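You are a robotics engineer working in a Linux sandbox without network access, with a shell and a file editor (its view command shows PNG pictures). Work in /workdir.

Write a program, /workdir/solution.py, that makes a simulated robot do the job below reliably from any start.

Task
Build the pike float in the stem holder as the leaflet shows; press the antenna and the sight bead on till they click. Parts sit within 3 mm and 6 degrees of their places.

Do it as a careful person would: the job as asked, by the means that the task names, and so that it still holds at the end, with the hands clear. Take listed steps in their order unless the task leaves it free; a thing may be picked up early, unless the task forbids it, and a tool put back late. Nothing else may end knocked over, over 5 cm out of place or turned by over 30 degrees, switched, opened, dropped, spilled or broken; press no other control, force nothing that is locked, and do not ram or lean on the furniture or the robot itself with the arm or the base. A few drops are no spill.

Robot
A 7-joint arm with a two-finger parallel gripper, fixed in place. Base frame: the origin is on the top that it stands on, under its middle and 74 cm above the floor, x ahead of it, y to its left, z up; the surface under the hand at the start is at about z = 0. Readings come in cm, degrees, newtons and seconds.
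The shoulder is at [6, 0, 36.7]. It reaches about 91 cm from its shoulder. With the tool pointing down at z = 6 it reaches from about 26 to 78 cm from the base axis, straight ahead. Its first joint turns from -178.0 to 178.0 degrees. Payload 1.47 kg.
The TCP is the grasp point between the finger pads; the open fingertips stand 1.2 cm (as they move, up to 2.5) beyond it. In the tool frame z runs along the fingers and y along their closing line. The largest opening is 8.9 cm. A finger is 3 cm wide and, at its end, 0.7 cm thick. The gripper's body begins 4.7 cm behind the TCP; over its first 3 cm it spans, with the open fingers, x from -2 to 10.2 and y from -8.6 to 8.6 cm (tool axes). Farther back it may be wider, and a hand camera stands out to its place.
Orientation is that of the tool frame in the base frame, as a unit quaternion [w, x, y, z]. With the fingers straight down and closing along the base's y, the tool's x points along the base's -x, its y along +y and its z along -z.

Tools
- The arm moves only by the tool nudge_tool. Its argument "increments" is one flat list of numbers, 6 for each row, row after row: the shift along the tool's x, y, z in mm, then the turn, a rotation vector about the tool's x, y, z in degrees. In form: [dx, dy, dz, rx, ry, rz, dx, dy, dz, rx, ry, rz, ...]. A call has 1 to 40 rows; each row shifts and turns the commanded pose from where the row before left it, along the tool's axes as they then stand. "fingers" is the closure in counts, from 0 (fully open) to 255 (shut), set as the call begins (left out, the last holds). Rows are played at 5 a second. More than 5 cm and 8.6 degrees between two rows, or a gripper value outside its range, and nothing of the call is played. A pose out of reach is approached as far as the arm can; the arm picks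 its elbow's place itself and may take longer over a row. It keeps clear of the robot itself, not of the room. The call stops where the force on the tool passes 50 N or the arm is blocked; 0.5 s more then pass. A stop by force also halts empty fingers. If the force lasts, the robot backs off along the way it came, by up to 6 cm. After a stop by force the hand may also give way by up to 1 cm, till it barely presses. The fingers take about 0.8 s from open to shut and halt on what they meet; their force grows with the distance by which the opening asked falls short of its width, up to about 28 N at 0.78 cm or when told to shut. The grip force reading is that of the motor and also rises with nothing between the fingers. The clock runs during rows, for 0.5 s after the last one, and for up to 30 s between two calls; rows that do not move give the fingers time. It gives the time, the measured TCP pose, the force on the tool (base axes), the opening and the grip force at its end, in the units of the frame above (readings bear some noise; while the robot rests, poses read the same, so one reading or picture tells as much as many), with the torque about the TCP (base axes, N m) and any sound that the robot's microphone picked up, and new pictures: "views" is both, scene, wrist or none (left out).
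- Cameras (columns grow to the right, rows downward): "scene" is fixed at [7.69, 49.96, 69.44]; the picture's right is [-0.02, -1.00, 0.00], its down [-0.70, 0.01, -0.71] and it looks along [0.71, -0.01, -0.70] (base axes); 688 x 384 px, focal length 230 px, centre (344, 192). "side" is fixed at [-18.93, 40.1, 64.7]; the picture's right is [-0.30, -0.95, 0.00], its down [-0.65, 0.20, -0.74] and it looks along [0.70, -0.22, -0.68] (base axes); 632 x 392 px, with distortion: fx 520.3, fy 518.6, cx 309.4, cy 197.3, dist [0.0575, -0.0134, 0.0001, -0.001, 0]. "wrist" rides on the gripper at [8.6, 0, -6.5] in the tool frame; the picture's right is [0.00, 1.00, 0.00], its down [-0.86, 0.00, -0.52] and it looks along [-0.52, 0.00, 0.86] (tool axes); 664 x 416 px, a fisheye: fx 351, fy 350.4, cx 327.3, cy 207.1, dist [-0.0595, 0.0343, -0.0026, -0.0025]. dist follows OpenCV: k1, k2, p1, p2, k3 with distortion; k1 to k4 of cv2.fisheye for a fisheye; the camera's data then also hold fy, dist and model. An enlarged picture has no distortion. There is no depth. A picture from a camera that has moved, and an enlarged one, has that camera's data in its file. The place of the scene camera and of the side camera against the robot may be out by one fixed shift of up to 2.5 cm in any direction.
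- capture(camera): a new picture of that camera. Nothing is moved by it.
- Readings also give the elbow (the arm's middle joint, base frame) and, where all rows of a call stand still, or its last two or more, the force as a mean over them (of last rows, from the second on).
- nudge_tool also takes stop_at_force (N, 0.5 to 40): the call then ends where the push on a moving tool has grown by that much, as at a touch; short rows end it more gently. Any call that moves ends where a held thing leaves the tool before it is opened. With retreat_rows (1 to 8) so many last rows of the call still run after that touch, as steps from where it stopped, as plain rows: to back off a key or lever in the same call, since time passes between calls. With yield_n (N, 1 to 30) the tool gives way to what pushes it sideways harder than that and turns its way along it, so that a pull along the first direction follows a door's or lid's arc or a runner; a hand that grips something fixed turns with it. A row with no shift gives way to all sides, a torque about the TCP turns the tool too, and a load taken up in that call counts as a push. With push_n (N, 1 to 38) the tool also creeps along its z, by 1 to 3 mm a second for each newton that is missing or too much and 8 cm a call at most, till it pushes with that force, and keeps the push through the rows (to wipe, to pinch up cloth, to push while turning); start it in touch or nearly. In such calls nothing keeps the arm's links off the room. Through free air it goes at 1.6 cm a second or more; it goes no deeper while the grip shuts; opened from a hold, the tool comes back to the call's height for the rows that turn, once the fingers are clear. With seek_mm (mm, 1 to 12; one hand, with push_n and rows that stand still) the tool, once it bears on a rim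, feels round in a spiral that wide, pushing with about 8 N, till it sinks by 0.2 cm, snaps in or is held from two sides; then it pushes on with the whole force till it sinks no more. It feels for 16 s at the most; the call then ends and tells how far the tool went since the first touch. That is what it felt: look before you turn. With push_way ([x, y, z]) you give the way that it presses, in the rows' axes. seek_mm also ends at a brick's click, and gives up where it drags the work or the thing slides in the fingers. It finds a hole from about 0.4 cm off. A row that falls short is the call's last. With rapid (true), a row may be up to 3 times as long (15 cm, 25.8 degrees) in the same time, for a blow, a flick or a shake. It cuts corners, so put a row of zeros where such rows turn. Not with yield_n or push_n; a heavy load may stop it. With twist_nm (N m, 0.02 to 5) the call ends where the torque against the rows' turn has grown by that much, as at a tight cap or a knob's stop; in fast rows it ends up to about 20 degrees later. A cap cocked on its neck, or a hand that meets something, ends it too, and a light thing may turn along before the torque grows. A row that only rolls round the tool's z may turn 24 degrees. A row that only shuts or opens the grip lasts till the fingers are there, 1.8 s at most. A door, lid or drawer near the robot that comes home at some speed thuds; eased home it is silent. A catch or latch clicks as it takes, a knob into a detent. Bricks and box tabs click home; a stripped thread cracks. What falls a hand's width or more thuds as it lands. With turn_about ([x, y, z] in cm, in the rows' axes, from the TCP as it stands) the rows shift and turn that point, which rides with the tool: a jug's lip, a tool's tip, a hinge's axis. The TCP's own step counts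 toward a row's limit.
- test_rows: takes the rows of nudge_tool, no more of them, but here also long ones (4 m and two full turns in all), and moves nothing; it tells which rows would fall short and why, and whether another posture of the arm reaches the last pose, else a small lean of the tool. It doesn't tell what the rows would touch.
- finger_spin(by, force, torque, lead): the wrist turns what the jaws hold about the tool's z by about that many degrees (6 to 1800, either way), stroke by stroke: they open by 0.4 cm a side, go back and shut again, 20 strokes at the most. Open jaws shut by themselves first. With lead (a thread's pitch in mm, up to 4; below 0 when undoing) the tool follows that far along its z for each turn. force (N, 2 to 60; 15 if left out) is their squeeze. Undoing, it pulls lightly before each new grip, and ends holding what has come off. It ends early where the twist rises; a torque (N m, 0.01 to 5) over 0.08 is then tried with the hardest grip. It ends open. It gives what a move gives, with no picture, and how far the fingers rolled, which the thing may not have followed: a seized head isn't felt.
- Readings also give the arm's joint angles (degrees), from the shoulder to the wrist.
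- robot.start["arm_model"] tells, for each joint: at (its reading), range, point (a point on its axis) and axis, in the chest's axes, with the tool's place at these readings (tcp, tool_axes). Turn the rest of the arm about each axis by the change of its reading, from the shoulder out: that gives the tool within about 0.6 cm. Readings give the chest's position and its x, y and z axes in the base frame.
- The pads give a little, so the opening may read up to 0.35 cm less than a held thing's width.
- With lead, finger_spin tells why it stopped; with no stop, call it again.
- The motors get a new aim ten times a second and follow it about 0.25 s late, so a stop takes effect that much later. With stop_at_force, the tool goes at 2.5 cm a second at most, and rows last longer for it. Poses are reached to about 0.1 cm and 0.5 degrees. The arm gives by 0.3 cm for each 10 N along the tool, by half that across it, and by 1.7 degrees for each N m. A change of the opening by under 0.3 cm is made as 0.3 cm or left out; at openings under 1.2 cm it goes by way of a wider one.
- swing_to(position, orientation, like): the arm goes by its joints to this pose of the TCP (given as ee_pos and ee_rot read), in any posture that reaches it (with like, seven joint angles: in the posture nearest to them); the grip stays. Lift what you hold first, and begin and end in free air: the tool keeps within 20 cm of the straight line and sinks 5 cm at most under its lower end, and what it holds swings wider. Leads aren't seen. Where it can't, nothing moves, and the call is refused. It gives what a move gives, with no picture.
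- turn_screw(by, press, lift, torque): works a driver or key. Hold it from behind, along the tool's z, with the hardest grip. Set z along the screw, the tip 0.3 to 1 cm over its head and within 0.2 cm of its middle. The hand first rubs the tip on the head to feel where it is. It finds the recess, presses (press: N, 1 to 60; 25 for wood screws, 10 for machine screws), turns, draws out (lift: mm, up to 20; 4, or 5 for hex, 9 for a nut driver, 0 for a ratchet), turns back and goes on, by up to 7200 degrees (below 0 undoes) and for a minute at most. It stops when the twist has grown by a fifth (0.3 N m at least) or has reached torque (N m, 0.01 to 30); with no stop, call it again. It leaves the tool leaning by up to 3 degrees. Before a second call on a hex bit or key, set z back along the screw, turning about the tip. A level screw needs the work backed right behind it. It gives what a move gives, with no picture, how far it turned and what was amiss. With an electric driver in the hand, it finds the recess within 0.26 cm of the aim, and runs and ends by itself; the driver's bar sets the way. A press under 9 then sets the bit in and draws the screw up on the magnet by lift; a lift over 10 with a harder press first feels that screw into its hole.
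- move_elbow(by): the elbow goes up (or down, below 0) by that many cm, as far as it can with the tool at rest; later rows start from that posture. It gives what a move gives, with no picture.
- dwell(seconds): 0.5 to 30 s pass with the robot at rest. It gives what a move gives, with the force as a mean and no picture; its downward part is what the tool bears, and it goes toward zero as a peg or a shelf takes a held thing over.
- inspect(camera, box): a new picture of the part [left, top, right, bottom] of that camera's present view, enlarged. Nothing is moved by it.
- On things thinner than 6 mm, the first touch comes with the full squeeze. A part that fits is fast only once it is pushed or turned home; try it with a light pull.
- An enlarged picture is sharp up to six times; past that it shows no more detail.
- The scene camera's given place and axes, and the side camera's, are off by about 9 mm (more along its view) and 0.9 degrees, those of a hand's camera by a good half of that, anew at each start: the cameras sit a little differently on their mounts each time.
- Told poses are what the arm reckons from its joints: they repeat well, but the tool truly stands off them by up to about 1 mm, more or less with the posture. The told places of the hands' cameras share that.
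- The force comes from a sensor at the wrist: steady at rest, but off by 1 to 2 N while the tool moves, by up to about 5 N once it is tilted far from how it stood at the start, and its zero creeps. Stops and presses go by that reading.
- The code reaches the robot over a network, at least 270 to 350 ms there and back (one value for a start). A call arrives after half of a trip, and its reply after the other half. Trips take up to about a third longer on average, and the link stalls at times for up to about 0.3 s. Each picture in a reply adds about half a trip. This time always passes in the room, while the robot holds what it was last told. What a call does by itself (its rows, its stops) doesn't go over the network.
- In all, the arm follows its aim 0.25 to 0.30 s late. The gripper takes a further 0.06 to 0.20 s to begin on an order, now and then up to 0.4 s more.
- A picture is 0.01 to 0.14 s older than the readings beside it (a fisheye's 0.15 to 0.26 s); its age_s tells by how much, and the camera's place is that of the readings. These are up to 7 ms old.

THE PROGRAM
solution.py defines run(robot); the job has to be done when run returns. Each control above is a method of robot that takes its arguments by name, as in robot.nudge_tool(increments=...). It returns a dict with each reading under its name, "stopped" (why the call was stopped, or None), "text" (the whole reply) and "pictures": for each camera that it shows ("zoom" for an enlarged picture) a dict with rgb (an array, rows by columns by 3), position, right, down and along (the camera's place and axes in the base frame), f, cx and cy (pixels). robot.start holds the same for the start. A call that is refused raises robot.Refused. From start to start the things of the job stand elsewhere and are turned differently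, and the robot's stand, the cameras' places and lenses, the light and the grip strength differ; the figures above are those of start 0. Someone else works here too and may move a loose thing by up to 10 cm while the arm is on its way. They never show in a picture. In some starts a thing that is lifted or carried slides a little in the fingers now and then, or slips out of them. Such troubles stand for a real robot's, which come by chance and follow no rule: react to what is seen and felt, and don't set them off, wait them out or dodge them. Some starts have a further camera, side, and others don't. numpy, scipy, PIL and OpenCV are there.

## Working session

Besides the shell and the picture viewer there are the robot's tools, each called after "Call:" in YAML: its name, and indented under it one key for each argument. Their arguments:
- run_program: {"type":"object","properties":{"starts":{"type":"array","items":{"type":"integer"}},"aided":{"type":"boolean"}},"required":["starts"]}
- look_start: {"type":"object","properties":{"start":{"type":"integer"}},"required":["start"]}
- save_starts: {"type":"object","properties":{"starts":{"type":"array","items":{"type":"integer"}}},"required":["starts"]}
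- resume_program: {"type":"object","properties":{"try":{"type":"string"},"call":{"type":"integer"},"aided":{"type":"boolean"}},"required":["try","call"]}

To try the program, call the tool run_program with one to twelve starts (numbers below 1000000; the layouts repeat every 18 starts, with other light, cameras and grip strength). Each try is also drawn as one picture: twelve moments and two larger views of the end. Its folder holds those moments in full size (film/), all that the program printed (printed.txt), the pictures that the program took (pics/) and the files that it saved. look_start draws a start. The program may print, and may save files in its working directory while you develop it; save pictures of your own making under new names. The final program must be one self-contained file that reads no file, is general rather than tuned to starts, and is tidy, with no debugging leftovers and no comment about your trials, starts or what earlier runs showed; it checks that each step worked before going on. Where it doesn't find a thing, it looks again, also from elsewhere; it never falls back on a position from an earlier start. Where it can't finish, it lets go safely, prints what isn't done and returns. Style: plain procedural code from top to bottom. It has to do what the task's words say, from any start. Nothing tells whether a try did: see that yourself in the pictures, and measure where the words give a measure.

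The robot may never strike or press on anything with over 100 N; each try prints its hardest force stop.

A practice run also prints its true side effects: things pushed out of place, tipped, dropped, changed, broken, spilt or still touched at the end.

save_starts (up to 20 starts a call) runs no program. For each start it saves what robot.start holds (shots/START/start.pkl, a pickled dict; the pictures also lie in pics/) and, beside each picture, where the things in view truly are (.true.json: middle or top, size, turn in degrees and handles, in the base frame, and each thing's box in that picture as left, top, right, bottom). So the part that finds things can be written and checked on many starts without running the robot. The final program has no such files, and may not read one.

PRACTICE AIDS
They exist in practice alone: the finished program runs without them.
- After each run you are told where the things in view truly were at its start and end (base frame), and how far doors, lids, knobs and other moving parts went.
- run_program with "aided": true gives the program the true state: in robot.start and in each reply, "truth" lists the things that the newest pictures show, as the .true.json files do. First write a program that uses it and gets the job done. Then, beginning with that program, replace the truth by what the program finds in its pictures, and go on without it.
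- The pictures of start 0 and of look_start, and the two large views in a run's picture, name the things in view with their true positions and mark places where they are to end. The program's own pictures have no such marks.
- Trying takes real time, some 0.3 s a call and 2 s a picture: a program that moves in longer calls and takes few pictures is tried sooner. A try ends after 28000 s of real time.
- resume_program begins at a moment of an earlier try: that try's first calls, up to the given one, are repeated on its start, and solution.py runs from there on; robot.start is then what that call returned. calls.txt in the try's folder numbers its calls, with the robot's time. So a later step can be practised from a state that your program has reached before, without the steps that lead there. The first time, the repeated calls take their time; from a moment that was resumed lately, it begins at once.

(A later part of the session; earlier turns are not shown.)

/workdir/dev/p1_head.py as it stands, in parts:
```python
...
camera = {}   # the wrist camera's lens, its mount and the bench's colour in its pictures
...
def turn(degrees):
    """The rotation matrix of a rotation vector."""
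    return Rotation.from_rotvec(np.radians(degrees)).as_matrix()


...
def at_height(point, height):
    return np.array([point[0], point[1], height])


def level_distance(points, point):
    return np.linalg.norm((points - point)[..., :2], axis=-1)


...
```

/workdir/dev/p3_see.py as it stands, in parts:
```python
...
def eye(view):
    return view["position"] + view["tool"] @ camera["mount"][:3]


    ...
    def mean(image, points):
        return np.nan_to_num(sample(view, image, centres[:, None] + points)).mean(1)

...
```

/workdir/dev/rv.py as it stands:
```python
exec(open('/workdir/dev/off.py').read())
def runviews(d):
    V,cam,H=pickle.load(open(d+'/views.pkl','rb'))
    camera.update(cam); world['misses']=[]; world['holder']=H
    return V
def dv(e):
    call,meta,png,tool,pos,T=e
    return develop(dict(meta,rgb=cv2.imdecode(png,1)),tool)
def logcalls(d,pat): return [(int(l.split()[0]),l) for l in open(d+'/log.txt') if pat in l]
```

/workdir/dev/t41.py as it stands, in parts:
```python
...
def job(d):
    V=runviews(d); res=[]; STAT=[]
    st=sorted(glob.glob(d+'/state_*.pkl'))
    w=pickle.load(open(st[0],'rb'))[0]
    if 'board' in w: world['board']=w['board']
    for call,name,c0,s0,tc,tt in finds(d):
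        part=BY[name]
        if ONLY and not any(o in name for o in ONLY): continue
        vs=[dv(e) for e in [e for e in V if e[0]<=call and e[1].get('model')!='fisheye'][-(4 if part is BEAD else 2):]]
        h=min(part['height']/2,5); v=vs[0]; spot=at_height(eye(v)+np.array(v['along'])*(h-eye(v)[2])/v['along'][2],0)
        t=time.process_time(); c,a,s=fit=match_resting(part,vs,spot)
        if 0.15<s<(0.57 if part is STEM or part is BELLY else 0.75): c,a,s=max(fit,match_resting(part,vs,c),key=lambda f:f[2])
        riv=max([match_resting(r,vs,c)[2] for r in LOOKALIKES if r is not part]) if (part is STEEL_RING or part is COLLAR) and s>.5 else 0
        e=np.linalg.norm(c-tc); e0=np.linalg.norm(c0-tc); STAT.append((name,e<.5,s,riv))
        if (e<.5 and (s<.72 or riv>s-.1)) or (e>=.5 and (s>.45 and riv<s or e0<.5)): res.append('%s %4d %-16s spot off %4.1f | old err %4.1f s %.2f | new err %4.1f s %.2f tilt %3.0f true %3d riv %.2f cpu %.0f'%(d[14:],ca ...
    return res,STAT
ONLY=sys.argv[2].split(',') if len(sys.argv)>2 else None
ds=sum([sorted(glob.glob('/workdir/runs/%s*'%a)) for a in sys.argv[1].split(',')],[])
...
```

```bash
cd /workdir/dev; python3 - <<'E'
s=open('t41.py').read()
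a=s.index("        h=min(part['height']/2,5)"); b=s.index("        t=time.process_time()")
s=s[:a]+'''        h=min(part['height']/2,5)
        def aim(v):
            H,W=v['rgb'].shape[:2]; r=np.array(v['along'])+np.array(v['right'])*(W/2-v['cx'])/v['f']+np.array(v['down'])*(H/2-v['cy'])/v['f']
            r=turn(v['tool']@camera['mount'][3:])@r
            return at_height(eye(v)+r*(h-eye(v)[2])/r[2],0)
        spot=aim(vs[-1]); vs=[v for v in vs if level_distance(aim(v),spot)<3]; spot=np.mean([aim(v) for v in vs],0)
        if len(vs)<2: continue
'''+s[b:]
s=s.replace("r[:8]","r[:3]")
open('t41.py','w').write(s)
E
timeout 570 python3 t41.py 019,023,024,022_start7 steel,band,collar,bead,brass 2>&1 | cut -c1-130 | tail -28
```

```text
019_start1  360 white collar     spot off 17.9 | old err 18.7 s 0.56 | new err 18.7 s 0.45 tilt 105 true   0 riv 0.00 cpu 1
019_start4  374 white collar     spot off 25.6 | old err 25.9 s 0.52 | new err 26.0 s 0.55 tilt  90 true   0 riv 0.09 cpu 1
019_start4  380 white collar     spot off 17.8 | old err 17.7 s 0.54 | new err 17.7 s 0.48 tilt  95 true   0 riv 0.00 cpu 1
019_start4  445 white collar     spot off  4.3 | old err 14.9 s 0.55 | new err 14.3 s 0.46 tilt  90 true   0 riv 0.00 cpu 1
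024_start0  224 large brass ring spot off  1.8 | old err  0.4 s 0.37 | new err  0.7 s 0.09 tilt  88 true 180 riv 0.00 cpu 0
024_start6  347 small steel ring spot off 26.3 | old err 25.9 s 0.53 | new err 25.9 s 0.45 tilt   0 true  90 riv 0.00 cpu 1
024_start6  393 small steel ring spot off 26.5 | old err 25.9 s 0.51 | new err 26.0 s 0.45 tilt   0 true  90 riv 0.00 cpu 1
024_start6  441 small steel ring spot off 26.5 | old err 25.9 s 0.55 | new err 25.9 s 0.49 tilt   0 true  90 riv 0.00 cpu 1
022_start7 1389 red sight bead   spot off  0.3 | old err  0.3 s 0.95 | new err  0.3 s 0.42 tilt   0 true 128 riv 0.00 cpu 1
022_start7 1424 red sight bead   spot off  0.4 | old err  0.4 s 0.93 | new err  0.4 s 0.46 tilt   0 true 142 riv 0.00 cpu 1
022_start7 1450 red sight bead   spot off  1.2 | old err  0.3 s 0.93 | new err  0.3 s 0.38 tilt   0 true 146 riv 0.00 cpu 1
black band true 20 [0.76 0.82 0.85 0.87] median 0.92 false 4 [0.03 0.04 0.06 0.14]
large brass ring true 20 [0.91 0.93 0.94 0.95] median 0.96 false 1 [0.09]
red sight bead true 24 [0.38 0.42 0.46 0.75] median 0.91 false 1 [0.12]
small steel ring true 38 [0.66 0.8  0.87 0.87] median 0.93 false 39 [0.46 0.49 0.49 0.55]
white collar true 17 [0.81 0.88 0.9  0.91] median 0.98 false 10 [0.45 0.46 0.48 0.55]
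```

```bash
cd /workdir/dev; wc -l p*.py; cat p1_head.py
```

```text
  189 p1_head.py
  131 p2_move.py
  258 p3_see.py
  199 p4_survey.py
   90 p5_room.py
  385 p6_job.py
 1252 total
"""Builds the pike float in the stem holder, working from the wrist camera and the force sensor.

Lengths are in cm, angles in degrees, forces in N. A part's pose is its centre and its axis;
the axis is the direction that points up in the finished float.
"""
import cv2
import numpy as np
from scipy import ndimage
from scipy.optimize import least_squares
from scipy.spatial.transform import Rotation

UP = np.array([0.0, 0.0, 1.0])
FULL_OPENING = 8.88
TRAVEL_HEIGHT = 29.0
WORK_RADIUS = 42.0  # the hand stays this near to the holder, clear of the room's furniture
HOLDER_TOP = 3.0
BOARD_TOP = 1.0
BLOCK_TOP = 2.6  # the block on the peg board in which the stem stands at first
CELL = 0.25
MAP_CELLS = 384
LEVEL_SHIFT = [1, 1, 0.001, 0.01]  # a fit's play where the height and the axis are known
LEVELS = [0.3, 1.6, 3.6, 6.0, 9.0, 13.0]

# Ranges of log(red / green), log(blue / green) and log(brightness), each relative to the bench.
COLOURS = {
    "bench": [(-0.07, 0.07), (-0.16, 0.13), (-9, 9)],
    "dark wood": [(0.06, 0.28), (-0.28, 0.15), (-9, 9)],
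    "balsa": [(0.0, 0.11), (-0.3, -0.04), (-0.35, 9)],
    "grey": [(-0.34, -0.09), (0.16, 0.55), (-9, 9)],
    "steel": [(-0.34, -0.09), (0.16, 0.55), (-0.25, 0.2)],
    "mirror": [(-0.055, 9), (-9, 0.1), (-9, 9)],
    "white": [(-0.34, -0.09), (0.16, 0.55), (0.12, 9)],
    "shaded white": [(-0.34, -0.055), (0.09, 0.55), (-9, 9)],
    "dark": [(-0.3, 0.08), (0.02, 0.55), (-9, -0.35)],
    "black": [(-0.34, 0.1), (-0.2, 0.55), (-9, -0.6)],
    "brass": [(0.0, 0.4), (-9, -0.35), (-9, 9)],
    "yellow": [(-0.22, 0.02), (-9, -0.28), (-9, 9)],
    "lime": [(-9, -0.2), (-9, -0.5), (-9, 9)],
    "orange": [(0.6, 9), (-9, 0.1), (-9, 9)],
    "red": [(0.6, 9), (0.15, 9), (-9, 9)],
}
COLOUR_SOFTNESS = np.float32([0.04, 0.08, 0.2])
WOOD = "bench or dark wood"
# The colours of a shiny surface where it mirrors the ceiling and where it mirrors the bench.
SHINY = {"metal": ("grey", "mirror"), "gloss": ("grey", "black")}


# ---------------------------------------------------------------- the parts

def turned_shape(profile, **facts):
    """A round shape. Its profile lists (radius, height, colour of the surface from there on)."""
    points = np.array([point[:2] for point in profile], float)
    paints = [point[2] for point in profile[:-1]]
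    height = points[:, 1].max()
    slopes = np.diff(points, axis=0)
    slopes /= np.linalg.norm(slopes, axis=1)[:, None]
    creased = [slopes[i] @ slopes[i + 1] < 0.8 or paints[i] != paints[i + 1] for i in range(len(slopes) - 1)]
    return dict(profile=points - [0, height / 2], slopes=slopes, paints=paints, height=height,
                radius=points[:, 0].max(), creased=[points[0, 0] > 0, *creased, points[-1, 0] > 0.01], **facts)


def ring_profile(radius, height, paint):
    return [(0.293, 0, paint), (radius - 0.06, 0, None), (radius, 0.06, paint), (radius, height - 0.06, None),
            (radius - 0.06, height, paint), (0.293, height, None)]


# seat: the height of the part's underside in the float; grip: the height on the part where the
# fingers take it; tilts: the angles of its axis from the vertical at which it can rest on
# something flat; propped: the same when it leans on something;
# press: the height on the part where the fingertips press it home, and their opening.
STEM = turned_shape(
    [(0, 0, "dark"), (0.6, 0, "dark"), (0.6, 2.7, "dark"), (0.24, 2.7, "dark"), (0.24, 14.9, "dark"),
     (0.12, 15.2, "dark"), (0, 15.2, None)],
    name="stem", colour="dark", seat=0.6, grip=11.2, tilts=[0, 91.6], propped=[75, 83, 91.6, 99, 107])
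STEEL_RING = turned_shape(
    ring_profile(0.735, 0.9, "metal"),
    name="small steel ring", colour="steel", seat=3.3, grip=0.45, tilts=[0, 90], reversible=True)
BRASS_RING = turned_shape(
    ring_profile(1.05, 0.9, "brass"),
    name="large brass ring", colour="brass", seat=4.2, grip=0.45, tilts=[0, 90], reversible=True)
BELLY = turned_shape(
    [(0.4, 0, "balsa"), (0.7, 0, "balsa"), (1.24, 0.8, "balsa"), (1.69, 1.6, "balsa"), (2.05, 2.4, "balsa"),
     (2.27, 3.3, "balsa"), (2.3, 4.08, None), (2.3, 4.2, "yellow"), (2.3, 4.8, "balsa"), (0.293, 4.8, None)],
    name="balsa belly", colour="balsa or yellow", seat=5.1, grip=4.2, tilts=[0, 73, 180], propped=[20, 55, 92, 120, 160])
BAND = turned_shape(
    ring_profile(2.3, 0.9, "gloss"),
    name="black band", colour="grey or black", seat=9.9, grip=0.45, tilts=[0, 90], propped=[18, 40, 65], reversible=True)
CROWN = turned_shape(
    [(r, z, "orange") for r, z in [(0.293, 0), (2.3, 0), (2.3, 0.53), (2.27, 1.23), (2.18, 1.69), (2.02, 2.07),
                                   (1.81, 2.38), (1.54, 2.62), (1.21, 2.81), (0.81, 2.93), (0.293, 2.98)]],
    name="orange crown", colour="orange", seat=10.8, grip=0.7, tilts=[0, 105, 180], propped=range(15, 180, 15))
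COLLAR = turned_shape(
    ring_profile(0.7, 1.0, "shaded white"),
    name="white collar", colour="white", seat=13.8, grip=0.5, tilts=[0, 90], reversible=True)
ANTENNA = turned_shape(
    [(0.26, 0, "lime"), (0.6, 0, "lime"), (0.6, 2.18, None), (0.6, 2.66, "lime"), (0.6, 4.69, "lime"),
     (0.54, 4.75, "lime"), (0.245, 4.75, "lime"), (0.245, 5.45, "lime"), (0.165, 5.6, "lime"), (0, 5.6, None)],
    name="lime antenna", colour="lime", seat=14.9, grip=3.6, tilts=[0, 90], propped=[70, 110], press=(4.75, 0.8))
BEAD = turned_shape(
    [(0.26, 0.12, None), (0.38, 0, "red")]
    + [(1.145 * np.cos(a), 0.87 + 1.145 * np.sin(a), "red") for a in np.linspace(-0.863, np.pi / 2, 14)],
    name="red sight bead", colour="red", seat=19.7, grip=0.87, tilts=[0], press=(2.0, 0.0))
PARTS = [STEM, STEEL_RING, BRASS_RING, BELLY, BAND, CROWN, COLLAR, ANTENNA, BEAD]
SPACER = turned_shape([(0.4, 0, None), (1.0, 0, "dark"), (1.0, 1.0, "grey"), (0.4, 1.0, None)], tilts=[0])
LOOKALIKES = [STEEL_RING, COLLAR, SPACER]
HOLE = turned_shape([(0.635, 0, None), (0.635, 0.01, None)])
STEM_TIP = turned_shape([(0.24, 0, "dark"), (0.24, 0.6, "dark"), (0.12, 0.9, "dark"), (0, 0.9, None)])
STEM_TIP["creased"][0] = False

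now = {}      # the latest readings
arm = {}      # the arm's joint axes
camera = {}   # the wrist camera's lens, its mount and the bench's colour in its pictures
world = {}    # the holder's place, the survey pictures, the obstacles and the parts' poses


# ---------------------------------------------------------------- geometry

def unit(vectors):
    return vectors / (np.linalg.norm(vectors, axis=-1, keepdims=True) + 1e-12)


def turn(degrees):
    """The rotation matrix of a rotation vector."""
    return Rotation.from_rotvec(np.radians(degrees)).as_matrix()


def heading(degrees):
    angle = np.radians(degrees)
    return np.stack([np.cos(angle), np.sin(angle), np.zeros_like(angle)], -1)


def bearing(vector):
    return np.degrees(np.arctan2(vector[1], vector[0]))


def wrapped(degrees):
    return (degrees + 180) % 360 - 180


def at_height(point, height):
    return np.array([point[0], point[1], height])


def level_distance(points, point):
    return np.linalg.norm((points - point)[..., :2], axis=-1)


def tool_axes(yaw, pitch=0.0):
    """Fingers down and the camera looking towards yaw; pitch swings the fingers that way."""
    return turn([0, 0, yaw]) @ turn([0, -pitch, 0]) @ np.diag([-1.0, 1.0, -1.0])


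def levelled(axes):
    """The axes with the fingers pointing down, if they are steeply pitched; else as they are."""
    return axes if axes[2, 2] < -0.8 else tool_axes(bearing(axes[:, 1]) - 90)


def leaning(tilt, yaw):
    return np.sin(np.radians(tilt)) * heading(yaw) + np.cos(np.radians(tilt)) * UP


def square_grid(half, count):
    x, y = np.meshgrid(*[np.linspace(-half, half, count)] * 2, indexing="ij")
    return np.stack([x, y, np.zeros_like(x)], -1)


def rest_height(part, axis):
    """How high the part's centre is above what it rests on."""
    radius, height = part["profile"].T
    return np.max(radius * np.hypot(axis[0], axis[1]) - height * axis[2])


def along(part, pose, height):
    """The point of a part's axis at this height above its underside."""
    return pose[0] + pose[1] * (height - part["height"] / 2)


def seated_pose(part):
    return at_height(world["holder"], part["seat"] + part["height"] / 2), UP


def grip_width(part):
    return 2 * np.interp(part["grip"] - part["height"] / 2, *part["profile"][1:-1, ::-1].T)


def extent(part):
    return np.hypot(part["radius"], part["height"] / 2)
```

```bash
cd /workdir/dev; cat p2_move.py
```

```text
# ---------------------------------------------------------------- moving

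def note(reply):
    w, x, y, z = reply["ee_rot"]
    now.update(position=np.array(reply["ee_pos"]), axes=Rotation.from_quat([x, y, z, w]).as_matrix(),
               opening=reply["opening"], force=np.array(reply["ft_force"]))
    if any(line.startswith("heard") and ("snap" in line or "click" in line) for line in reply["text"].split("\n")):
        now["clicked"] = True
    return not reply.get("stopped")


def learn_arm(start):
    model, chest = start["arm_model"], np.array(start["chest position"])
    arm.update(angles=np.array(model["at"]), limits=np.array(model["range"]), axes=unit(np.array(model["axis"])),
               points=np.array(model["point"]) + chest, tcp=np.array(model["tcp"]) + chest,
               tool=Rotation.from_matrix(np.array(model["tool_axes"]).T).as_matrix())
    arm["base"] = at_height(arm["points"][0], 0)


def forward(joints):
    """The tool's position and axes, and the joints' points and axes, at these joint angles."""
    rotation, shift, points, axes = np.eye(3), np.zeros(3), [], []
    for point, axis, swivel in zip(arm["points"], arm["axes"], turn(arm["axes"] * (joints - arm["angles"])[:, None])):
        points.append(rotation @ point + shift)
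        axes.append(rotation @ axis)
        rotation = rotation @ swivel
        shift = points[-1] - rotation @ point
    return rotation @ arm["tcp"] + shift, rotation @ arm["tool"], np.array(points), np.array(axes)


def posture(position, axes):
    """Joint angles that reach the pose with the elbow up, or None."""
    joints = np.array([bearing(position - arm["base"]), 10, 0, 100, 0, 70, 0])
    roll = forward(joints)[1].T @ axes
    joints[6] = bearing([roll[0, 0] + roll[1, 1], roll[1, 0] - roll[0, 1]])
    free = [0, 1, 3, 4, 5, 6]
    for _ in range(40):
        tcp, tool, points, joint_axes = forward(joints)
        error = np.r_[position - tcp, 30 * Rotation.from_matrix(axes @ tool.T).as_rotvec()]
        if np.linalg.norm(error) < 0.02:
            joints[6] = wrapped(joints[6])
            return joints if (abs(joints - arm["limits"].mean(1)) < np.ptp(arm["limits"], axis=1) / 2 - 5).all() else None
        jacobian = np.c_[np.cross(joint_axes, tcp - points), 30 * joint_axes].T[:, free]
        step = np.linalg.solve(jacobian.T @ jacobian + np.eye(6), jacobian.T @ error)
        joints[free] += np.degrees(step) * min(1, 0.4 / abs(step).max())
    return None


def roomy(position, axes):
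    """The nearest place, outwards from the base, where the elbow is not folded tight, and its posture."""
    for distance in range(0, 25, 3):
        place = position + distance * unit(at_height(position - arm["base"], 0))
        joints = posture(place, axes)
        if joints is not None and joints[3] < 152:
            return place, joints
    return position, None


def swing(robot, position, axes):
    """Travels through free air to a pose, backing off if it is stopped. Tells whether it got there.

    The long way is made with the fingers pointing down and the elbow not folded tight.
    """
    start, _ = roomy(now["position"], levelled(now["axes"]))
    end, joints = roomy(position, levelled(axes))
    if joints is None or not adjust(robot, start, levelled(now["axes"])):
        return False
    x, y, z, w = Rotation.from_matrix(levelled(axes)).as_quat().tolist()
    try:
        arrived = note(robot.swing_to(position=end.tolist(), orientation=[w, x, y, z], like=joints.tolist()))
    except robot.Refused:
        return False
    if not arrived:
        feel(robot, 3 * unit(start - now["position"]))
    return arrived and adjust(robot, position, axes)


def adjust(robot, position, axes):
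    """Goes straight to a pose unless the tool is about there already. Tells whether it is there."""
    def there():
        return np.linalg.norm(position - now["position"]) < 1 and np.trace(axes.T @ now["axes"]) > 2.998

    return there() or nudge(robot, position - now["position"], axes) and there()


def nudge(robot, shift, axes=None, step=4.0, **options):
    """Moves along a straight line, turning to the given axes. Tells whether it ran unstopped."""
    spin = np.zeros(3) if axes is None else Rotation.from_matrix(now["axes"].T @ axes).as_rotvec(degrees=True)
    count = int(np.clip(np.ceil(max(np.linalg.norm(shift) / step, np.linalg.norm(spin) / 6)), 1, 40))
    rows = [np.r_[10 * shift @ now["axes"] @ turn(spin * i / count), spin] / count for i in range(count)]
    return note(robot.nudge_tool(increments=np.ravel(rows).tolist(), **options))


def bring(robot, point, target, tolerance=0.04):
    """Brings a point that rides with the tool to a target, correcting what the joints leave over."""
    for _ in range(5):
        miss = target - now["position"] - now["axes"] @ point
        if np.hypot(miss[0], miss[1]) < tolerance and abs(miss[2]) < 0.2 or not nudge(robot, miss):
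            return


def feel(robot, shift, step=0.5):
    """Moves until the hand or its load touches something. Tells whether the way was free."""
    return nudge(robot, shift, step=step, stop_at_force=4)


def travel(robot, position, axes):
    """Goes up, across and carefully down to a pose."""
    rise(robot)
    above = at_height(position, max(position[2], TRAVEL_HEIGHT))
    return swing(robot, above, axes) and (above[2] - position[2] < 0.1 or feel(robot, position - now["position"]))


def rise(robot):
    if now["position"][2] < TRAVEL_HEIGHT - 1:
        nudge(robot, UP * (TRAVEL_HEIGHT - now["position"][2]))


def closure(width):
    return int(np.clip(round(255 * (1 - width / FULL_OPENING)), 0, 255))


def set_fingers(robot, width):
    nudge(robot, np.zeros(3), fingers=closure(width))


def fingertip(width):
    """How far the fingertips stand beyond the TCP at this opening."""
    return np.interp(width, [0, 1.6, 3.3, 4.7, 6.8, FULL_OPENING], [2.46, 2.56, 2.52, 2.38, 1.96, 1.26])
```

```bash
cd /workdir/dev; cat p3_see.py
```

```text
# ---------------------------------------------------------------- pictures

def learn_camera(start):
    lens = dict(start["pictures"]["wrist"])
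    lens["position"] = (lens["position"] - now["position"]) @ now["axes"]
    for axis in ("right", "down", "along"):
        lens[axis] = lens[axis] @ now["axes"]
    camera.update(lens=lens, mount=np.zeros(6), bench=None)


def eye(view):
    return view["position"] + view["tool"] @ camera["mount"][:3]


def project(view, points):
    axes = np.array([view["right"], view["down"], view["along"]]) @ turn(view["tool"] @ camera["mount"][3:]).T
    x, y, z = np.tensordot(axes, points - eye(view), (1, -1))
    if view.get("model") == "fisheye":
        radius = np.hypot(x, y) + 1e-9
        angle = np.minimum(np.arctan2(radius, z), 1.4)
        scale = angle * np.polyval([*view["dist"][::-1], 1], angle ** 2) / radius
    else:
        scale = 1 / np.maximum(z, 1e-3)
    return np.stack([view["f"] * x * scale + view["cx"], view.get("fy", view["f"]) * y * scale + view["cy"]], -1)


def sample(view, image, points):
    """The image's values at a two-dimensional array of points; NaN where they are out of view."""
    pixels = project(view, points).astype(np.float32)
    return cv2.remap(image, pixels, None, cv2.INTER_LINEAR, borderValue=(np.nan,) * 4)


def pixel_size(view, point):
    return np.linalg.norm(point - eye(view)) / view["f"]


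def blurred(image, sigma):
    return cv2.GaussianBlur(image.astype(np.float32), (0, 0), sigma)


def likeness(view, colours):
    """For each pixel, from 0 to 1, how well it has the named colour, or one of several joined by "or"."""
    margins = []
    for colour in colours.split(" or "):
        low, high = np.array(COLOURS[colour], np.float32).T
        margins.append(np.min(np.minimum(view["tint"] - low, high - view["tint"]) / COLOUR_SOFTNESS, axis=2))
    return np.clip(np.max(margins, axis=0) + 0.5, 0, 1)


def develop(view, tool):
    """Adds a smoothed picture and its colours relative to the bench, which shadows hardly alter."""
    wide = view.get("model") == "fisheye"
    view.update(tool=tool, smooth=blurred(view["rgb"], 0.8 if wide else 1.5))
    red, green, blue = np.moveaxis(np.log(view["smooth"] + 6), 2, 0)
    tint = view["tint"] = np.dstack([red - green, blue - green, green])
    if camera["bench"] is None:
        wooden = (abs(tint[..., 0] - 0.27) < 0.2) & (abs(tint[..., 1] + 0.42) < 0.26)
        camera["bench"] = np.median(tint[wooden][:, :2], axis=0)
    tint[..., :2] -= camera["bench"]
    bench, box = likeness(view, "bench") + 1e-3, (31, 31) if wide else (301, 301)
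    tint[..., 2] -= cv2.blur(green * bench, box) / cv2.blur(bench, box)
    if wide:
        rows, columns = np.indices(green.shape) / np.array(green.shape)[:, None, None]
        tint[(rows > 0.63) & (abs(columns - 0.5) > 0.15)] = np.nan  # the open fingers stand here
    return view


def capture(robot):
    return develop(robot.capture(camera="wrist")["pictures"]["wrist"], now["axes"])


def zoom(robot, point, reach):
    """An enlarged picture of what lies within reach of a point."""
    lens, local = dict(camera["lens"], tool=np.eye(3)), (point - now["position"]) @ now["axes"]
    size = np.array(lens["rgb"].shape[1::-1])
    half = int(np.clip(reach / pixel_size(lens, local), 56, size[1] // 2 - 1))
    middle = np.clip(project(lens, local), half, size - half).astype(int)
    box = np.r_[middle - half, middle + half].tolist()
    return develop(robot.inspect(camera="wrist", box=box)["pictures"]["zoom"], now["axes"])


# ---------------------------------------------------------------- fitting shapes to pictures

def facing_frame(axis, sight):
    """Axes for a round shape: towards the camera, sideways and along the shape."""
    out = unit(sight - axis * (sight @ axis) + 1e-6 * np.roll(axis, 1))
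    return np.array([out, np.cross(axis, out), axis])


def outline(shape, axis, sight):
    """Points, from the shape's centre, on the edges that a camera at sight sees, and their normals."""
    frame, profile, slopes = facing_frame(axis, sight), shape["profile"], shape["slopes"]
    far, _, high = frame @ sight
    spacing = max(shape["radius"], shape["height"] / 4) / 9
    points, tangents = [], []
    for i, (radius, height) in enumerate(profile):
        circle = heading(np.linspace(0, 360, int(np.clip(6 * radius / spacing, 16, 48)), endpoint=False))
        beside = slopes[max(i - 1, 0):i + 1, :, None]
        seen = beside[:, 1] * (far * circle[:, 0] - radius) > beside[:, 0] * (high - height)
        circle = circle[seen.any(0) & (shape["creased"][i] | ~seen.all(0)) | (shape is HOLE)]
        points.append(radius * circle + height * UP)
        tangents.append(np.cross(UP, circle))
    grazing = (profile[:-1, 0] + slopes[:, 0] * (high - profile[:-1, 1]) / (slopes[:, 1] + 1e-9)) / far
    for i in np.flatnonzero(abs(grazing) < 1):
        count = int(np.ceil(np.linalg.norm(profile[i + 1] - profile[i]) / spacing))
        line = np.linspace(profile[i], profile[i + 1], 2 * count + 1)[1::2]
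        for side in heading(np.degrees(np.arccos(grazing[i])) * np.array([-1, 1])):
            points.append(line @ [side, UP])
            tangents.append(np.tile(slopes[i] @ [side, UP], (count, 1)))
    points, tangents = np.concatenate(points) @ frame, np.concatenate(tangents) @ frame
    return points, unit(np.cross(points - sight, tangents))


def surfaces(shape, axis, sight):
    """For each colour of the shape, points on it that face a camera at sight."""
    frame, circle, painted = facing_frame(axis, sight), heading(np.arange(0.0, 360, 24)), {}
    for i, paint in enumerate(shape["paints"]):
        start, end = shape["profile"][i:i + 2]
        normals = (circle * shape["slopes"][i, 1] - UP * shape["slopes"][i, 0]) @ frame
        for radius, height in np.linspace(start, end, 2 * int(np.linalg.norm(end - start)) + 3)[1::2] if paint else []:
            points = (circle * radius + UP * height) @ frame
            rays = unit(sight - points)
            facing = np.sum(rays * normals, 1)
            mirrored = 2 * facing * normals[:, 2] - rays[:, 2]
            zones = zip(SHINY[paint], (mirrored > 0.3, mirrored < -0.2)) if paint in SHINY else [(paint, True)]
            for colour, zone in zones:
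                painted.setdefault(colour, []).extend(points[zone & (facing > 0.22)])
    return {paint: np.array(points) for paint, points in painted.items() if points}


def nearest_edges(view, points, normals, window):
    """How far along each normal the picture has an edge, and how clear that edge is (0 to 1)."""
    pixel = pixel_size(view, points.mean(0))
    offsets = pixel * np.arange(-int(2.5 * window / pixel) - 3, int(2.5 * window / pixel) + 4)
    lines = sample(view, view["smooth"], points[:, None] + normals[:, None] * offsets[:, None])
    slope = np.nan_to_num(np.linalg.norm(np.gradient(lines, axis=1), axis=2))
    best = np.argmax((slope * np.exp(-0.5 * (offsets / window) ** 2))[:, 1:-1], axis=1) + 1
    before, peak, after = (slope[np.arange(len(best)), best + i] for i in (-1, 0, 1))
    fraction = np.clip((before - after) / (2 * (before - 2 * peak + after) - 1e-9), -1, 1)
    return offsets[best] + pixel * fraction, peak / (peak + 2.5)


def refine(shape, views, centre, axis, reach, play):
    """Pulls a pose onto the pictures' edges; play is how far it may shift (x, y, z) and lean.

    Returns the pose and the share of the outline that the pictures bear out.
    """
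    first_centre, first_axis = centre, axis
    looseness = np.r_[play[:3], np.radians([play[3]] * 3)]
    finest = max(0.025, 0.8 * pixel_size(views[0], centre))
    for window in np.r_[np.geomspace(max(reach, finest), finest, 10), finest, finest]:
        rows = [np.diag(2 * window / looseness)]
        gaps = [rows[0] @ np.r_[first_centre - centre, np.cross(axis, first_axis)]]
        support = []
        for view in views:
            points, normals = outline(shape, axis, eye(view) - centre)
            gap, clear = nearest_edges(view, centre + points, normals, window)
            weight = clear / np.sqrt(1 + (gap / window) ** 2)
            rows.append(np.c_[normals, np.cross(points, normals)] * weight[:, None])
            gaps.append(gap * weight)
            support.append(np.mean(weight > 0.4))
        step = np.linalg.lstsq(np.vstack(rows), np.concatenate(gaps), rcond=None)[0]
        centre, axis = centre + step[:3], turn(np.degrees(step[3:])) @ axis
    return centre, axis, np.mean(support)


def cue_maps(shape, view, sigma):
    """Pictures of where the view has edges and where it has each of the shape's colours."""
    logarithm = np.log(blurred(view["rgb"], max(sigma, 1)) + 10)
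    edges = max(sigma, 1) * np.linalg.norm(np.concatenate(np.gradient(logarithm, axis=(0, 1)), 2), axis=2)
    colours = {colour for paint in shape["paints"] if paint for colour in SHINY.get(paint, [paint])}
    maps = {colour: blurred(likeness(view, colour), sigma) for colour in colours}
    return edges / (edges + 0.12), maps


def rate(shape, view, cues, centres, axis):
    """For each of the centres, how much edge lies on the outline and how well the colours agree."""
    def mean(image, points):
        return np.nan_to_num(sample(view, image, centres[:, None] + points)).mean(1)

    sight = eye(view) - centres.mean(0)
    painted = surfaces(shape, axis, sight)
    colours = [mean(cues[1][paint], points) for paint, points in painted.items()] or [np.ones(len(centres))]
    shares = [np.sqrt(len(points)) for points in painted.values()] or [1]
    return mean(cues[0], outline(shape, axis, sight)[0]), np.average(colours, 0, shares)


def match(shape, views, poses, offsets, play):
    """The best fit of a shape near any of the poses: its centre, its axis and a score from 0 to 1."""
    offsets = offsets.reshape(-1, 3)
    step = np.linalg.norm(offsets[1] - offsets[0])
    cues = [cue_maps(shape, view, 0.4 * step / pixel_size(view, poses[0][0])) for view in views]
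    trials = []
    for centre, axis in poses:
        edges, colours = np.mean([rate(shape, *seen, centre + offsets, axis) for seen in zip(views, cues)], axis=0)
        merit = edges * (colours + 0.3)
        trials.append((merit.max(), centre + offsets[merit.argmax()], axis))
    fits = []
    cues = [cue_maps(shape, view, 0.5) for view in views]
    for _, centre, axis in sorted(trials, key=lambda trial: -trial[0])[:min(4 + len(trials) // 25, 16)]:
        freedom = play if abs(axis[2]) > 0.99 or play is LEVEL_SHIFT else [*play[:3], max(play[3], 10)]
        centre, axis, support = refine(shape, views, centre, axis, step, freedom)
        colours = np.mean([rate(shape, *seen, centre[None], axis)[1] for seen in zip(views, cues)])
        fits.append((centre, axis, support * colours))
    return max(fits, key=lambda fit: fit[2])


def match_tilted(part, views, spot, tilts, floors, shifts=(0,)):
    """Fits a part near a spot at each tilt, on each floor and at each shift along its own axis.

    A fit that leans oddly or sinks into the bench gets a lower score.
    """
    poses = []
    for tilt in tilts:
        yaws = range(0, 180 if part.get("reversible") and tilt == 90 else 360, 5 if part is STEM else 20)
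        for axis in (leaning(tilt, yaw) for yaw in (yaws if 0 < tilt < 180 else [0])):
            poses += [(at_height(spot + shift * axis, floor + rest_height(part, axis)), axis)
                      for floor in floors for shift in shifts]
    offsets = square_grid(3.2, 19) if part["radius"] > 2 else square_grid(1.4, 15)
    centre, axis, score = match(part, views, poses, offsets, [1, 1, 0.5, 0.3])
    lean = abs(np.degrees(np.arccos(np.clip(axis[2], -1, 1))) - np.array(tilts)).min()
    sunk = max(rest_height(part, axis) - centre[2], 0)
    return centre + sunk * UP, axis, score - 0.01 * lean - max(sunk - 0.2, 0)


def match_resting(part, views, spot):
    """Fits a part near a spot, resting on something flat or, failing that, leaning on something."""
    floors = [0, BOARD_TOP]
    floors += [HOLDER_TOP] * int(level_distance(spot, world["holder"]) < 4)
    floors += [BLOCK_TOP] * int("board" in world and level_distance(spot, world["board"][0]) < 3)
    fit = match_tilted(part, views, spot, part["tilts"], floors)
    if part is STEM and (fit[1][2] < 0.9 or fit[2] < 0.4):
        *pose, score = match_tilted(part, views, spot, part["propped"], [0], (-3, 0, 3))
    elif part is not STEM and "propped" in part and 0.15 < fit[2] < 0.85:
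        *pose, score = match_tilted(part, views, spot, part["propped"], [0, 0.6])
    else:
        return fit
    return (*pose, score - 0.1) if score - 0.1 > fit[2] else fit


def turn_bead(views, pose):
    """The pose of the bead, which can rest at any tilt, turned to where the views show its dark hole."""
    ball, radius = along(BEAD, pose, BEAD["grip"]), BEAD["grip"]
    axes = np.concatenate([leaning(tilt, np.arange(0, 360, 3)) for tilt in range(50, 180, 3)])
    across = unit(np.cross(axes, UP))
    circle = heading(np.arange(0, 360, 30))[:, :2] @ np.stack([across, np.cross(axes, across)], 1)
    contrast = 0
    for view in views:
        red = np.log(view["smooth"][..., 0] + 6)
        hole = sample(view, red, ball - (radius - 0.1) * axes[:, None] + 0.13 * circle)
        face = sample(view, red, ball - radius * axes[:, None] + 0.55 * circle)
        contrast += np.nan_to_num(face.min(1) - hole.mean(1)) * (axes @ unit(ball - eye(view)) > 0.2)
    if contrast.max() < 0.25:
        return pose
    axis = axes[contrast.argmax()]
    return refine(BEAD, views, ball + axis * (BEAD["height"] / 2 - radius), axis, 0.1, [1, 1, 0.5, 10])[:2]
```

```bash
cd /workdir/dev; cat p4_survey.py p5_room.py
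```

```text
# ---------------------------------------------------------------- surveying the bench

def averaged(image, mask):
    return cv2.filter2D(np.nan_to_num(image), -1, np.float32(mask / mask.sum()))


def around(image, inner, outer):
    """The mean of a map over the ring between two radii around each cell."""
    cells = int(outer / CELL) + 1
    distance = np.linalg.norm(square_grid(cells * CELL, 2 * cells + 1), axis=2)
    return averaged(image, (distance >= inner) & (distance <= outer))


def peaks(score, grid, least, doubted=()):
    """The places of a map's distinct peaks, the highest first; each doubt cast on a place lowers its peak."""
    found = (score == ndimage.maximum_filter(score, int(4 / CELL))) & (score > least)
    places, heights = grid[found], score[found]
    for place in doubted:
        heights[level_distance(places, place) < 1.5] *= 0.5
    order = np.argsort(-heights)
    return places[order[heights[order] > 0.33 * heights.max(initial=0)]]


def bench_grid(middle):
    return at_height(middle, 0) + square_grid(CELL * (MAP_CELLS - 1) / 2, MAP_CELLS)


def holder_spot(views, least):
    """The place that looks most like a small dark-wood block with a hole in it and grey tabs beside it."""
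    grid = bench_grid(np.mean([eye(view) + 25 * view["along"] for view in views], axis=0)) + UP * HOLDER_TOP
    total = count = 0
    for view in views:
        cues = np.dstack([likeness(view, "dark wood"), likeness(view, "grey"), view["tint"][..., 2]])
        wood, grey, light = np.moveaxis(sample(view, cues, grid), 2, 0)
        block = np.maximum(around(wood, 1.2, 2.7) - around(wood, 4.8, 6.0), 0) * (around(grey, 5.5, 7.0) < 0.3)
        hole = np.clip(around(light, 1.0, 2.0) - around(light, 0, 0.45), 0, 1)
        total += ndimage.maximum_filter(block * hole * np.clip(around(grey, 3.3, 5.2) / 0.1, 0.4, 1), 5)
        count += np.isfinite(wood)
    return peaks(blurred(total / (count + 0.5), 2), grid, least)[:1]


def calibrate(views, spot):
    """Finds the holder's hole and the camera's true mount from pictures of the hole taken from all sides."""
    sightings = []
    for view in views:
        centre, _, score = match(HOLE, [view], [(spot, UP)], square_grid(2.0, 33), LEVEL_SHIFT)
        if score > 0.6:
            sightings.append((view, project(view, centre)))

    def misses(unknowns):
        camera["mount"], hole = unknowns[:6], at_height(unknowns[6:], HOLDER_TOP)
        gaps = [(project(view, hole) - pixel) * pixel_size(view, hole) / 0.02 for view, pixel in sightings]
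        return np.concatenate(gaps + [unknowns[:6] / 0.45])

    solution = least_squares(misses, np.r_[np.zeros(6), spot[:2]], loss="cauchy", f_scale=3).x
    if np.sum(abs(misses(solution)[:-6]) < 5) < 14:
        camera["mount"] = np.zeros(6)
        return None
    return at_height(solution[6:], HOLDER_TOP)


def carve(view):
    """Clears from the obstacle map all the space through which the view sees the bench."""
    bench, wood = likeness(view, "bench"), likeness(view, WOOD)
    for solid, level in zip(world["solid"], LEVELS):
        solid &= ~(sample(view, wood if level > HOLDER_TOP else bench, world["grid"] + UP * level) > 0.7)


def bulky_things(views):
    """Where something broad, like a leaning leaflet or a wall, hides the bench from most views."""
    wood = np.array([sample(view, likeness(view, WOOD), world["grid"]) for view in views])
    hidden = blurred(np.nansum(wood, axis=0) / (np.isfinite(wood).sum(0) + 0.01), 1) < 0.6
    for operation, size in [(cv2.MORPH_OPEN, 3), (cv2.MORPH_CLOSE, 5), (cv2.MORPH_OPEN, 45), (cv2.MORPH_CLOSE, 45)]:
        hidden = cv2.morphologyEx(hidden.astype(np.uint8), operation, cv2.getStructuringElement(cv2.MORPH_ELLIPSE, (size, size)))
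    return hidden


def colour_maps(part, views, height):
    """For each view, maps of where it shows the part's colour, and where wood, at this height."""
    for view in views:
        cues = np.dstack([likeness(view, part["colour"]), likeness(view, WOOD)])
        yield np.moveaxis(sample(view, cues, world["grid"] + UP * height), 2, 0)


def blob_map(part, views, radius, heights):
    """Where the views show, at these heights, a blob of the part's colour with wood around it."""
    total = count = 0
    for height in heights:
        for colour, wood in colour_maps(part, views, height):
            blob = around(colour, 0.3 * (radius > 0.65), radius) - around(colour, radius + 0.3, radius + 0.8)
            total += np.maximum(blob, 0) * around(wood, radius + 0.6, radius + 1.6) ** 2
            count += np.isfinite(colour)
    return total / (count + len(heights))


def rod_map(part, views, height):
    """Where the views show the part lying at this height as a rod with wood on both sides."""
    maps = np.array(list(colour_maps(part, views, height)))
    colour, wood = np.nansum(maps, axis=0) / (np.isfinite(maps).sum(0, dtype=np.float32) + 1)
    best = 0
    for yaw in range(0, 180, 4):
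        length, width, _ = np.moveaxis(square_grid(32 * CELL, 65) @ turn([0, 0, yaw]), 2, 0)
        rod, left, right = ((abs(length) < part["height"] / 2) & (abs(width - side) < 0.25) for side in (0, -1.2, 1.2))
        best = np.maximum(best, averaged(colour, rod) * averaged(wood, left) * averaged(wood, right))
    return best


def part_spots(part, views):
    """The places in the work area that look most like the part, standing or lying."""
    if part is STEM:
        scores = [blob_map(part, views, 0.25, [6, 9, 12, 15])]
        scores += [rod_map(part, views, height) - 0.2 for height in (0.5, 1.4, 2.3)]
    elif part is ANTENNA:
        scores = [blob_map(part, views, part["radius"], [2, 4.5, 5.5])]
        scores += [rod_map(part, views, height) - 0.3 for height in (0.6, 1.6)]
    else:
        scores = [blob_map(part, views, part["radius"], [0.75 * part["height"]])]
    distance = level_distance(world["grid"], world["holder"])
    score = blurred(np.max(scores, axis=0), 1) * (distance > 3.2) * (distance < WORK_RADIUS - 3)
    return peaks(score, world["grid"], 0.03, [spot for other, spot in world["misses"] if other is part])


def map_bench(views):
    """Builds the obstacle map from survey pictures and notes where the loose parts seem to be."""
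    world.update(grid=bench_grid(world["holder"]),
                 solid=np.ones((len(LEVELS), MAP_CELLS, MAP_CELLS), bool), spots={}, poses={})
    world["bulky"] = bulky_things(views)
    for view in views:
        carve(view)
    for part in PARTS[world["built"]:]:
        spots = world["spots"][part["name"]] = part_spots(part, views)[:6]
        if len(spots):
            seeing = [view for view in views if np.isfinite(sample(view, view["tint"], spots[None, :1])).all()]
            nearest = sorted(seeing, key=lambda view: pixel_size(view, spots[0]))[:4]
            if nearest:
                world["poses"][part["name"]] = match_resting(part, nearest, spots[0])[:2]
    if "board" not in world and STEM["name"] in world["poses"] and ANTENNA["name"] in world["poses"]:
        world["board"] = [at_height(world["poses"][part["name"]][0], 0) for part in (STEM, ANTENNA)]


def tour(robot, middle, twist=0):
    """Takes the camera to places around a point, looking across it and outwards; yields at each."""
    rise(robot)
    for yaw, ahead, aside, pitch in [(45, -6, 9, 0), (135, -6, -9, 0), (225, -6, 9, 0), (315, -6, -9, 0),
                                     (315, 9, 0, -8), (225, 9, 0, -8), (135, 9, 0, -8), (45, 9, 0, -8)]:
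        yaw += bearing(middle - arm["base"]) + twist
        position = at_height(middle + ahead * heading(yaw) + aside * heading(yaw + 90), TRAVEL_HEIGHT + 2)
        if swing(robot, position, tool_axes(yaw, pitch)):
            yield


def study_holder(robot, spot):
    """Surveys the bench from around the holder and calibrates the camera on it. Tells whether it is the holder."""
    for _ in range(2):
        views, closeups = [], []
        for _ in tour(robot, spot):
            views.append(capture(robot))
            closeups.append(zoom(robot, spot, 4.5))
        spots = holder_spot(views, 0.13) if views else []
        if not len(spots):
            return False
        spot, previous = spots[0], spot
        if np.linalg.norm(spot - previous) < 2.5:
            break
    for yaw in bearing(spot - arm["base"]) + np.array([45, 135, 225, 315]):
        if swing(robot, at_height(spot - 2 * heading(yaw), 21), tool_axes(yaw)):
            closeups.append(zoom(robot, spot, 4.5))
    world["holder"] = calibrate(closeups, spot)
    if world["holder"] is None:
        return False
    world.pop("board", None)
    map_bench(views)
    return sum(part["name"] in world["poses"] for part in (CROWN, ANTENNA, BEAD)) > 1


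def find_holder(robot):
    """Looks for the holder from high up, first where the scene camera is aimed and then to either side."""
    scene = robot.start["pictures"]["scene"]
    aim = np.array(scene["position"]) - np.array(scene["along"]) * scene["position"][2] / scene["along"][2]
    outwards = unit(at_height(now["position"] - arm["base"], 0))
    nudge(robot, at_height(arm["base"] + 32 * outwards, 40) - now["position"])
    for least in (0.1, 0.05):
        for direction in bearing(aim - arm["base"]) + np.array([0, 30, -30, 60, -60]):
            position = at_height(arm["base"] + 32 * heading(direction), 40)
            views = [capture(robot) for yaw in (45, -45) if swing(robot, position, tool_axes(direction + yaw))]
            if views and any(study_holder(robot, spot) for spot in holder_spot(views, least)):
                return True
    return False


def survey_again(robot, part, attempt):
    """Maps the bench anew, each time from other places, leaning towards where the part was last seen."""
    lean = world["poses"].get(part["name"], [world["holder"]])[0] - world["holder"]
    lean = unit(lean) * min(np.linalg.norm(lean), 8) if attempt % 2 == 0 else 6 * heading(130.0 * attempt)
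    views = [capture(robot) for _ in tour(robot, world["holder"] + lean, 15 * (attempt % 3 - 1))]
    if views:
        map_bench(views)


# ---------------------------------------------------------------- keeping clear of things

def height_map(leaving_out):
    """How high things stand on the bench, but for one part."""
    grid = world["grid"]

    def distance(point):
        return level_distance(grid, point)

    def add(footprint, top):
        heights[footprint] = np.maximum(heights[footprint], top)

    levels = np.cumprod(world["solid"], axis=0).sum(0)
    heights = np.array([0] + LEVELS[1:] + LEVELS[-1:])[levels]
    poses = [(part, world["poses"][part["name"]]) for part in PARTS[world["built"]:] if part["name"] in world["poses"]]
    for part, (centre, _) in poses:
        if part is leaving_out:
            heights[distance(centre) < min(extent(part), 3.3) + 0.9] = 0
    slope = np.minimum(1 + 2.9 * CELL * cv2.distanceTransform(world["bulky"], cv2.DIST_L2, 5), 26.5)
    heights = np.where(world["bulky"], slope, heights)
    add(distance(world["holder"]) > WORK_RADIUS + 2, np.inf)
    add(distance(world["holder"]) < 4.0, HOLDER_TOP)
    if "board" in world:
        block, peg = world["board"]
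        length, width = np.moveaxis((grid - block) @ turn([0, 0, bearing(peg - block)]), 2, 0)[:2]
        add((abs(length - 8) < 11.4) & (abs(width) < 4.1), BOARD_TOP)
        add((abs(length) < 2.1) & (abs(width) < 2.1), BLOCK_TOP)
        add((abs(abs(length - 12) - 4) < 0.4) & (abs(width) < 0.4), 4.0)
    for part, (centre, axis) in poses + [(part, seated_pose(part)) for part in PARTS[:world["built"]]]:
        for radius, height in part["profile"] if part is not leaving_out else []:
            point = centre + height * axis
            add(distance(point) < radius + 0.1, point[2] + radius * np.hypot(axis[0], axis[1]))
    return heights


def map_room(leaving_out=None, floor=0.0):
    """Notes, for each half cm of height, how far each place is from anything that reaches up there."""
    heights = height_map(leaving_out)
    layers = [(heights > max(level, floor + 0.3)).astype(np.uint8) for level in np.arange(-0.5, 28, 0.5)]
    world["room"] = CELL * np.clip([cv2.distanceTransform(1 - layer, cv2.DIST_L2, 5)
                                    - cv2.distanceTransform(layer, cv2.DIST_L2, 5) for layer in layers], -99, 99)


def room(points):
    """The least distance of any of the points from an obstacle; below zero inside one."""
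    cells = np.round((points - world["grid"][0, 0]) / [CELL, CELL, 0.5]).astype(int).reshape(-1, 3)
    x, y, z = np.clip(cells, 0, [MAP_CELLS - 1, MAP_CELLS - 1, len(world["room"]) - 1]).T
    return world["room"][z, x, y].min()


def box_points(x, y, z, spacing):
    sides = [np.linspace(low, high, int(abs(high - low) / spacing) + 2) for low, high in (x, y, z)]
    return np.stack(np.meshgrid(*sides), -1).reshape(-1, 3)


def hand_points(opening):
    """Points that fill the fingers, and points that fill the rest of the hand, in the tool's axes."""
    half, tip = opening / 2, fingertip(opening)
    finger = np.vstack([box_points((-1.5, 1.5), (half, half + 0.7), (tip, tip - 2.3), 0.8),
                        box_points((-1.5, 1.5), (half, half + 1.6), (tip - 2.3, -2), 1.2)])
    body = [box_points((-1.6, 1.6), (-half - 4.2, half + 4.2), (-2, -4.7), 1.8),
            box_points((-4, 4), (-6.5, 6.5), (-5.5, -11), 2.5),
            box_points((2, 10.4), (-2, 2), (-4.7, -10), 2.5),
            box_points((-7.5, 5), (-5, 5), (-11, -28), 4)]
    return np.vstack([finger, finger * [1, -1, 1]]), np.vstack(body)


def crowding(hand, positions, axes):
    """A cost that grows as the hand, at any of the positions, comes near things or the bench."""
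    fingers, body = (np.array(positions)[:, None] + points @ axes.T for points in hand)
    tightness = np.maximum([1.0 - room(fingers), 2.0 - room(body), 2.0 - body[..., 2].min()], 0)
    return np.sum(tightness ** 2 * [12, 3, 3])


def reachable(position, axes):
    """Whether the arm can come down to this pose with no joint flipping over and its wrist clear."""
    above = at_height(position - 7 * axes[:, 2], TRAVEL_HEIGHT)
    postures = [posture(place, axes) for place in (position, at_height(position, TRAVEL_HEIGHT), above)]
    postures.append(roomy(above, levelled(axes))[1])
    if any(joints is None for joints in postures) or np.ptp(postures, axis=0).max() > 170:
        return False
    wrist = forward(postures[0])[2][5]
    return wrist[2] > 24 or wrist[2] > 8 and room(wrist - 6.5 * UP) > 6


def cheapest(options):
    """Of options (cost, position, axes, ...), the cheapest reachable one, or None."""
    return next((option for option in sorted(options, key=lambda option: option[0]) if reachable(*option[1:3])), None)
```

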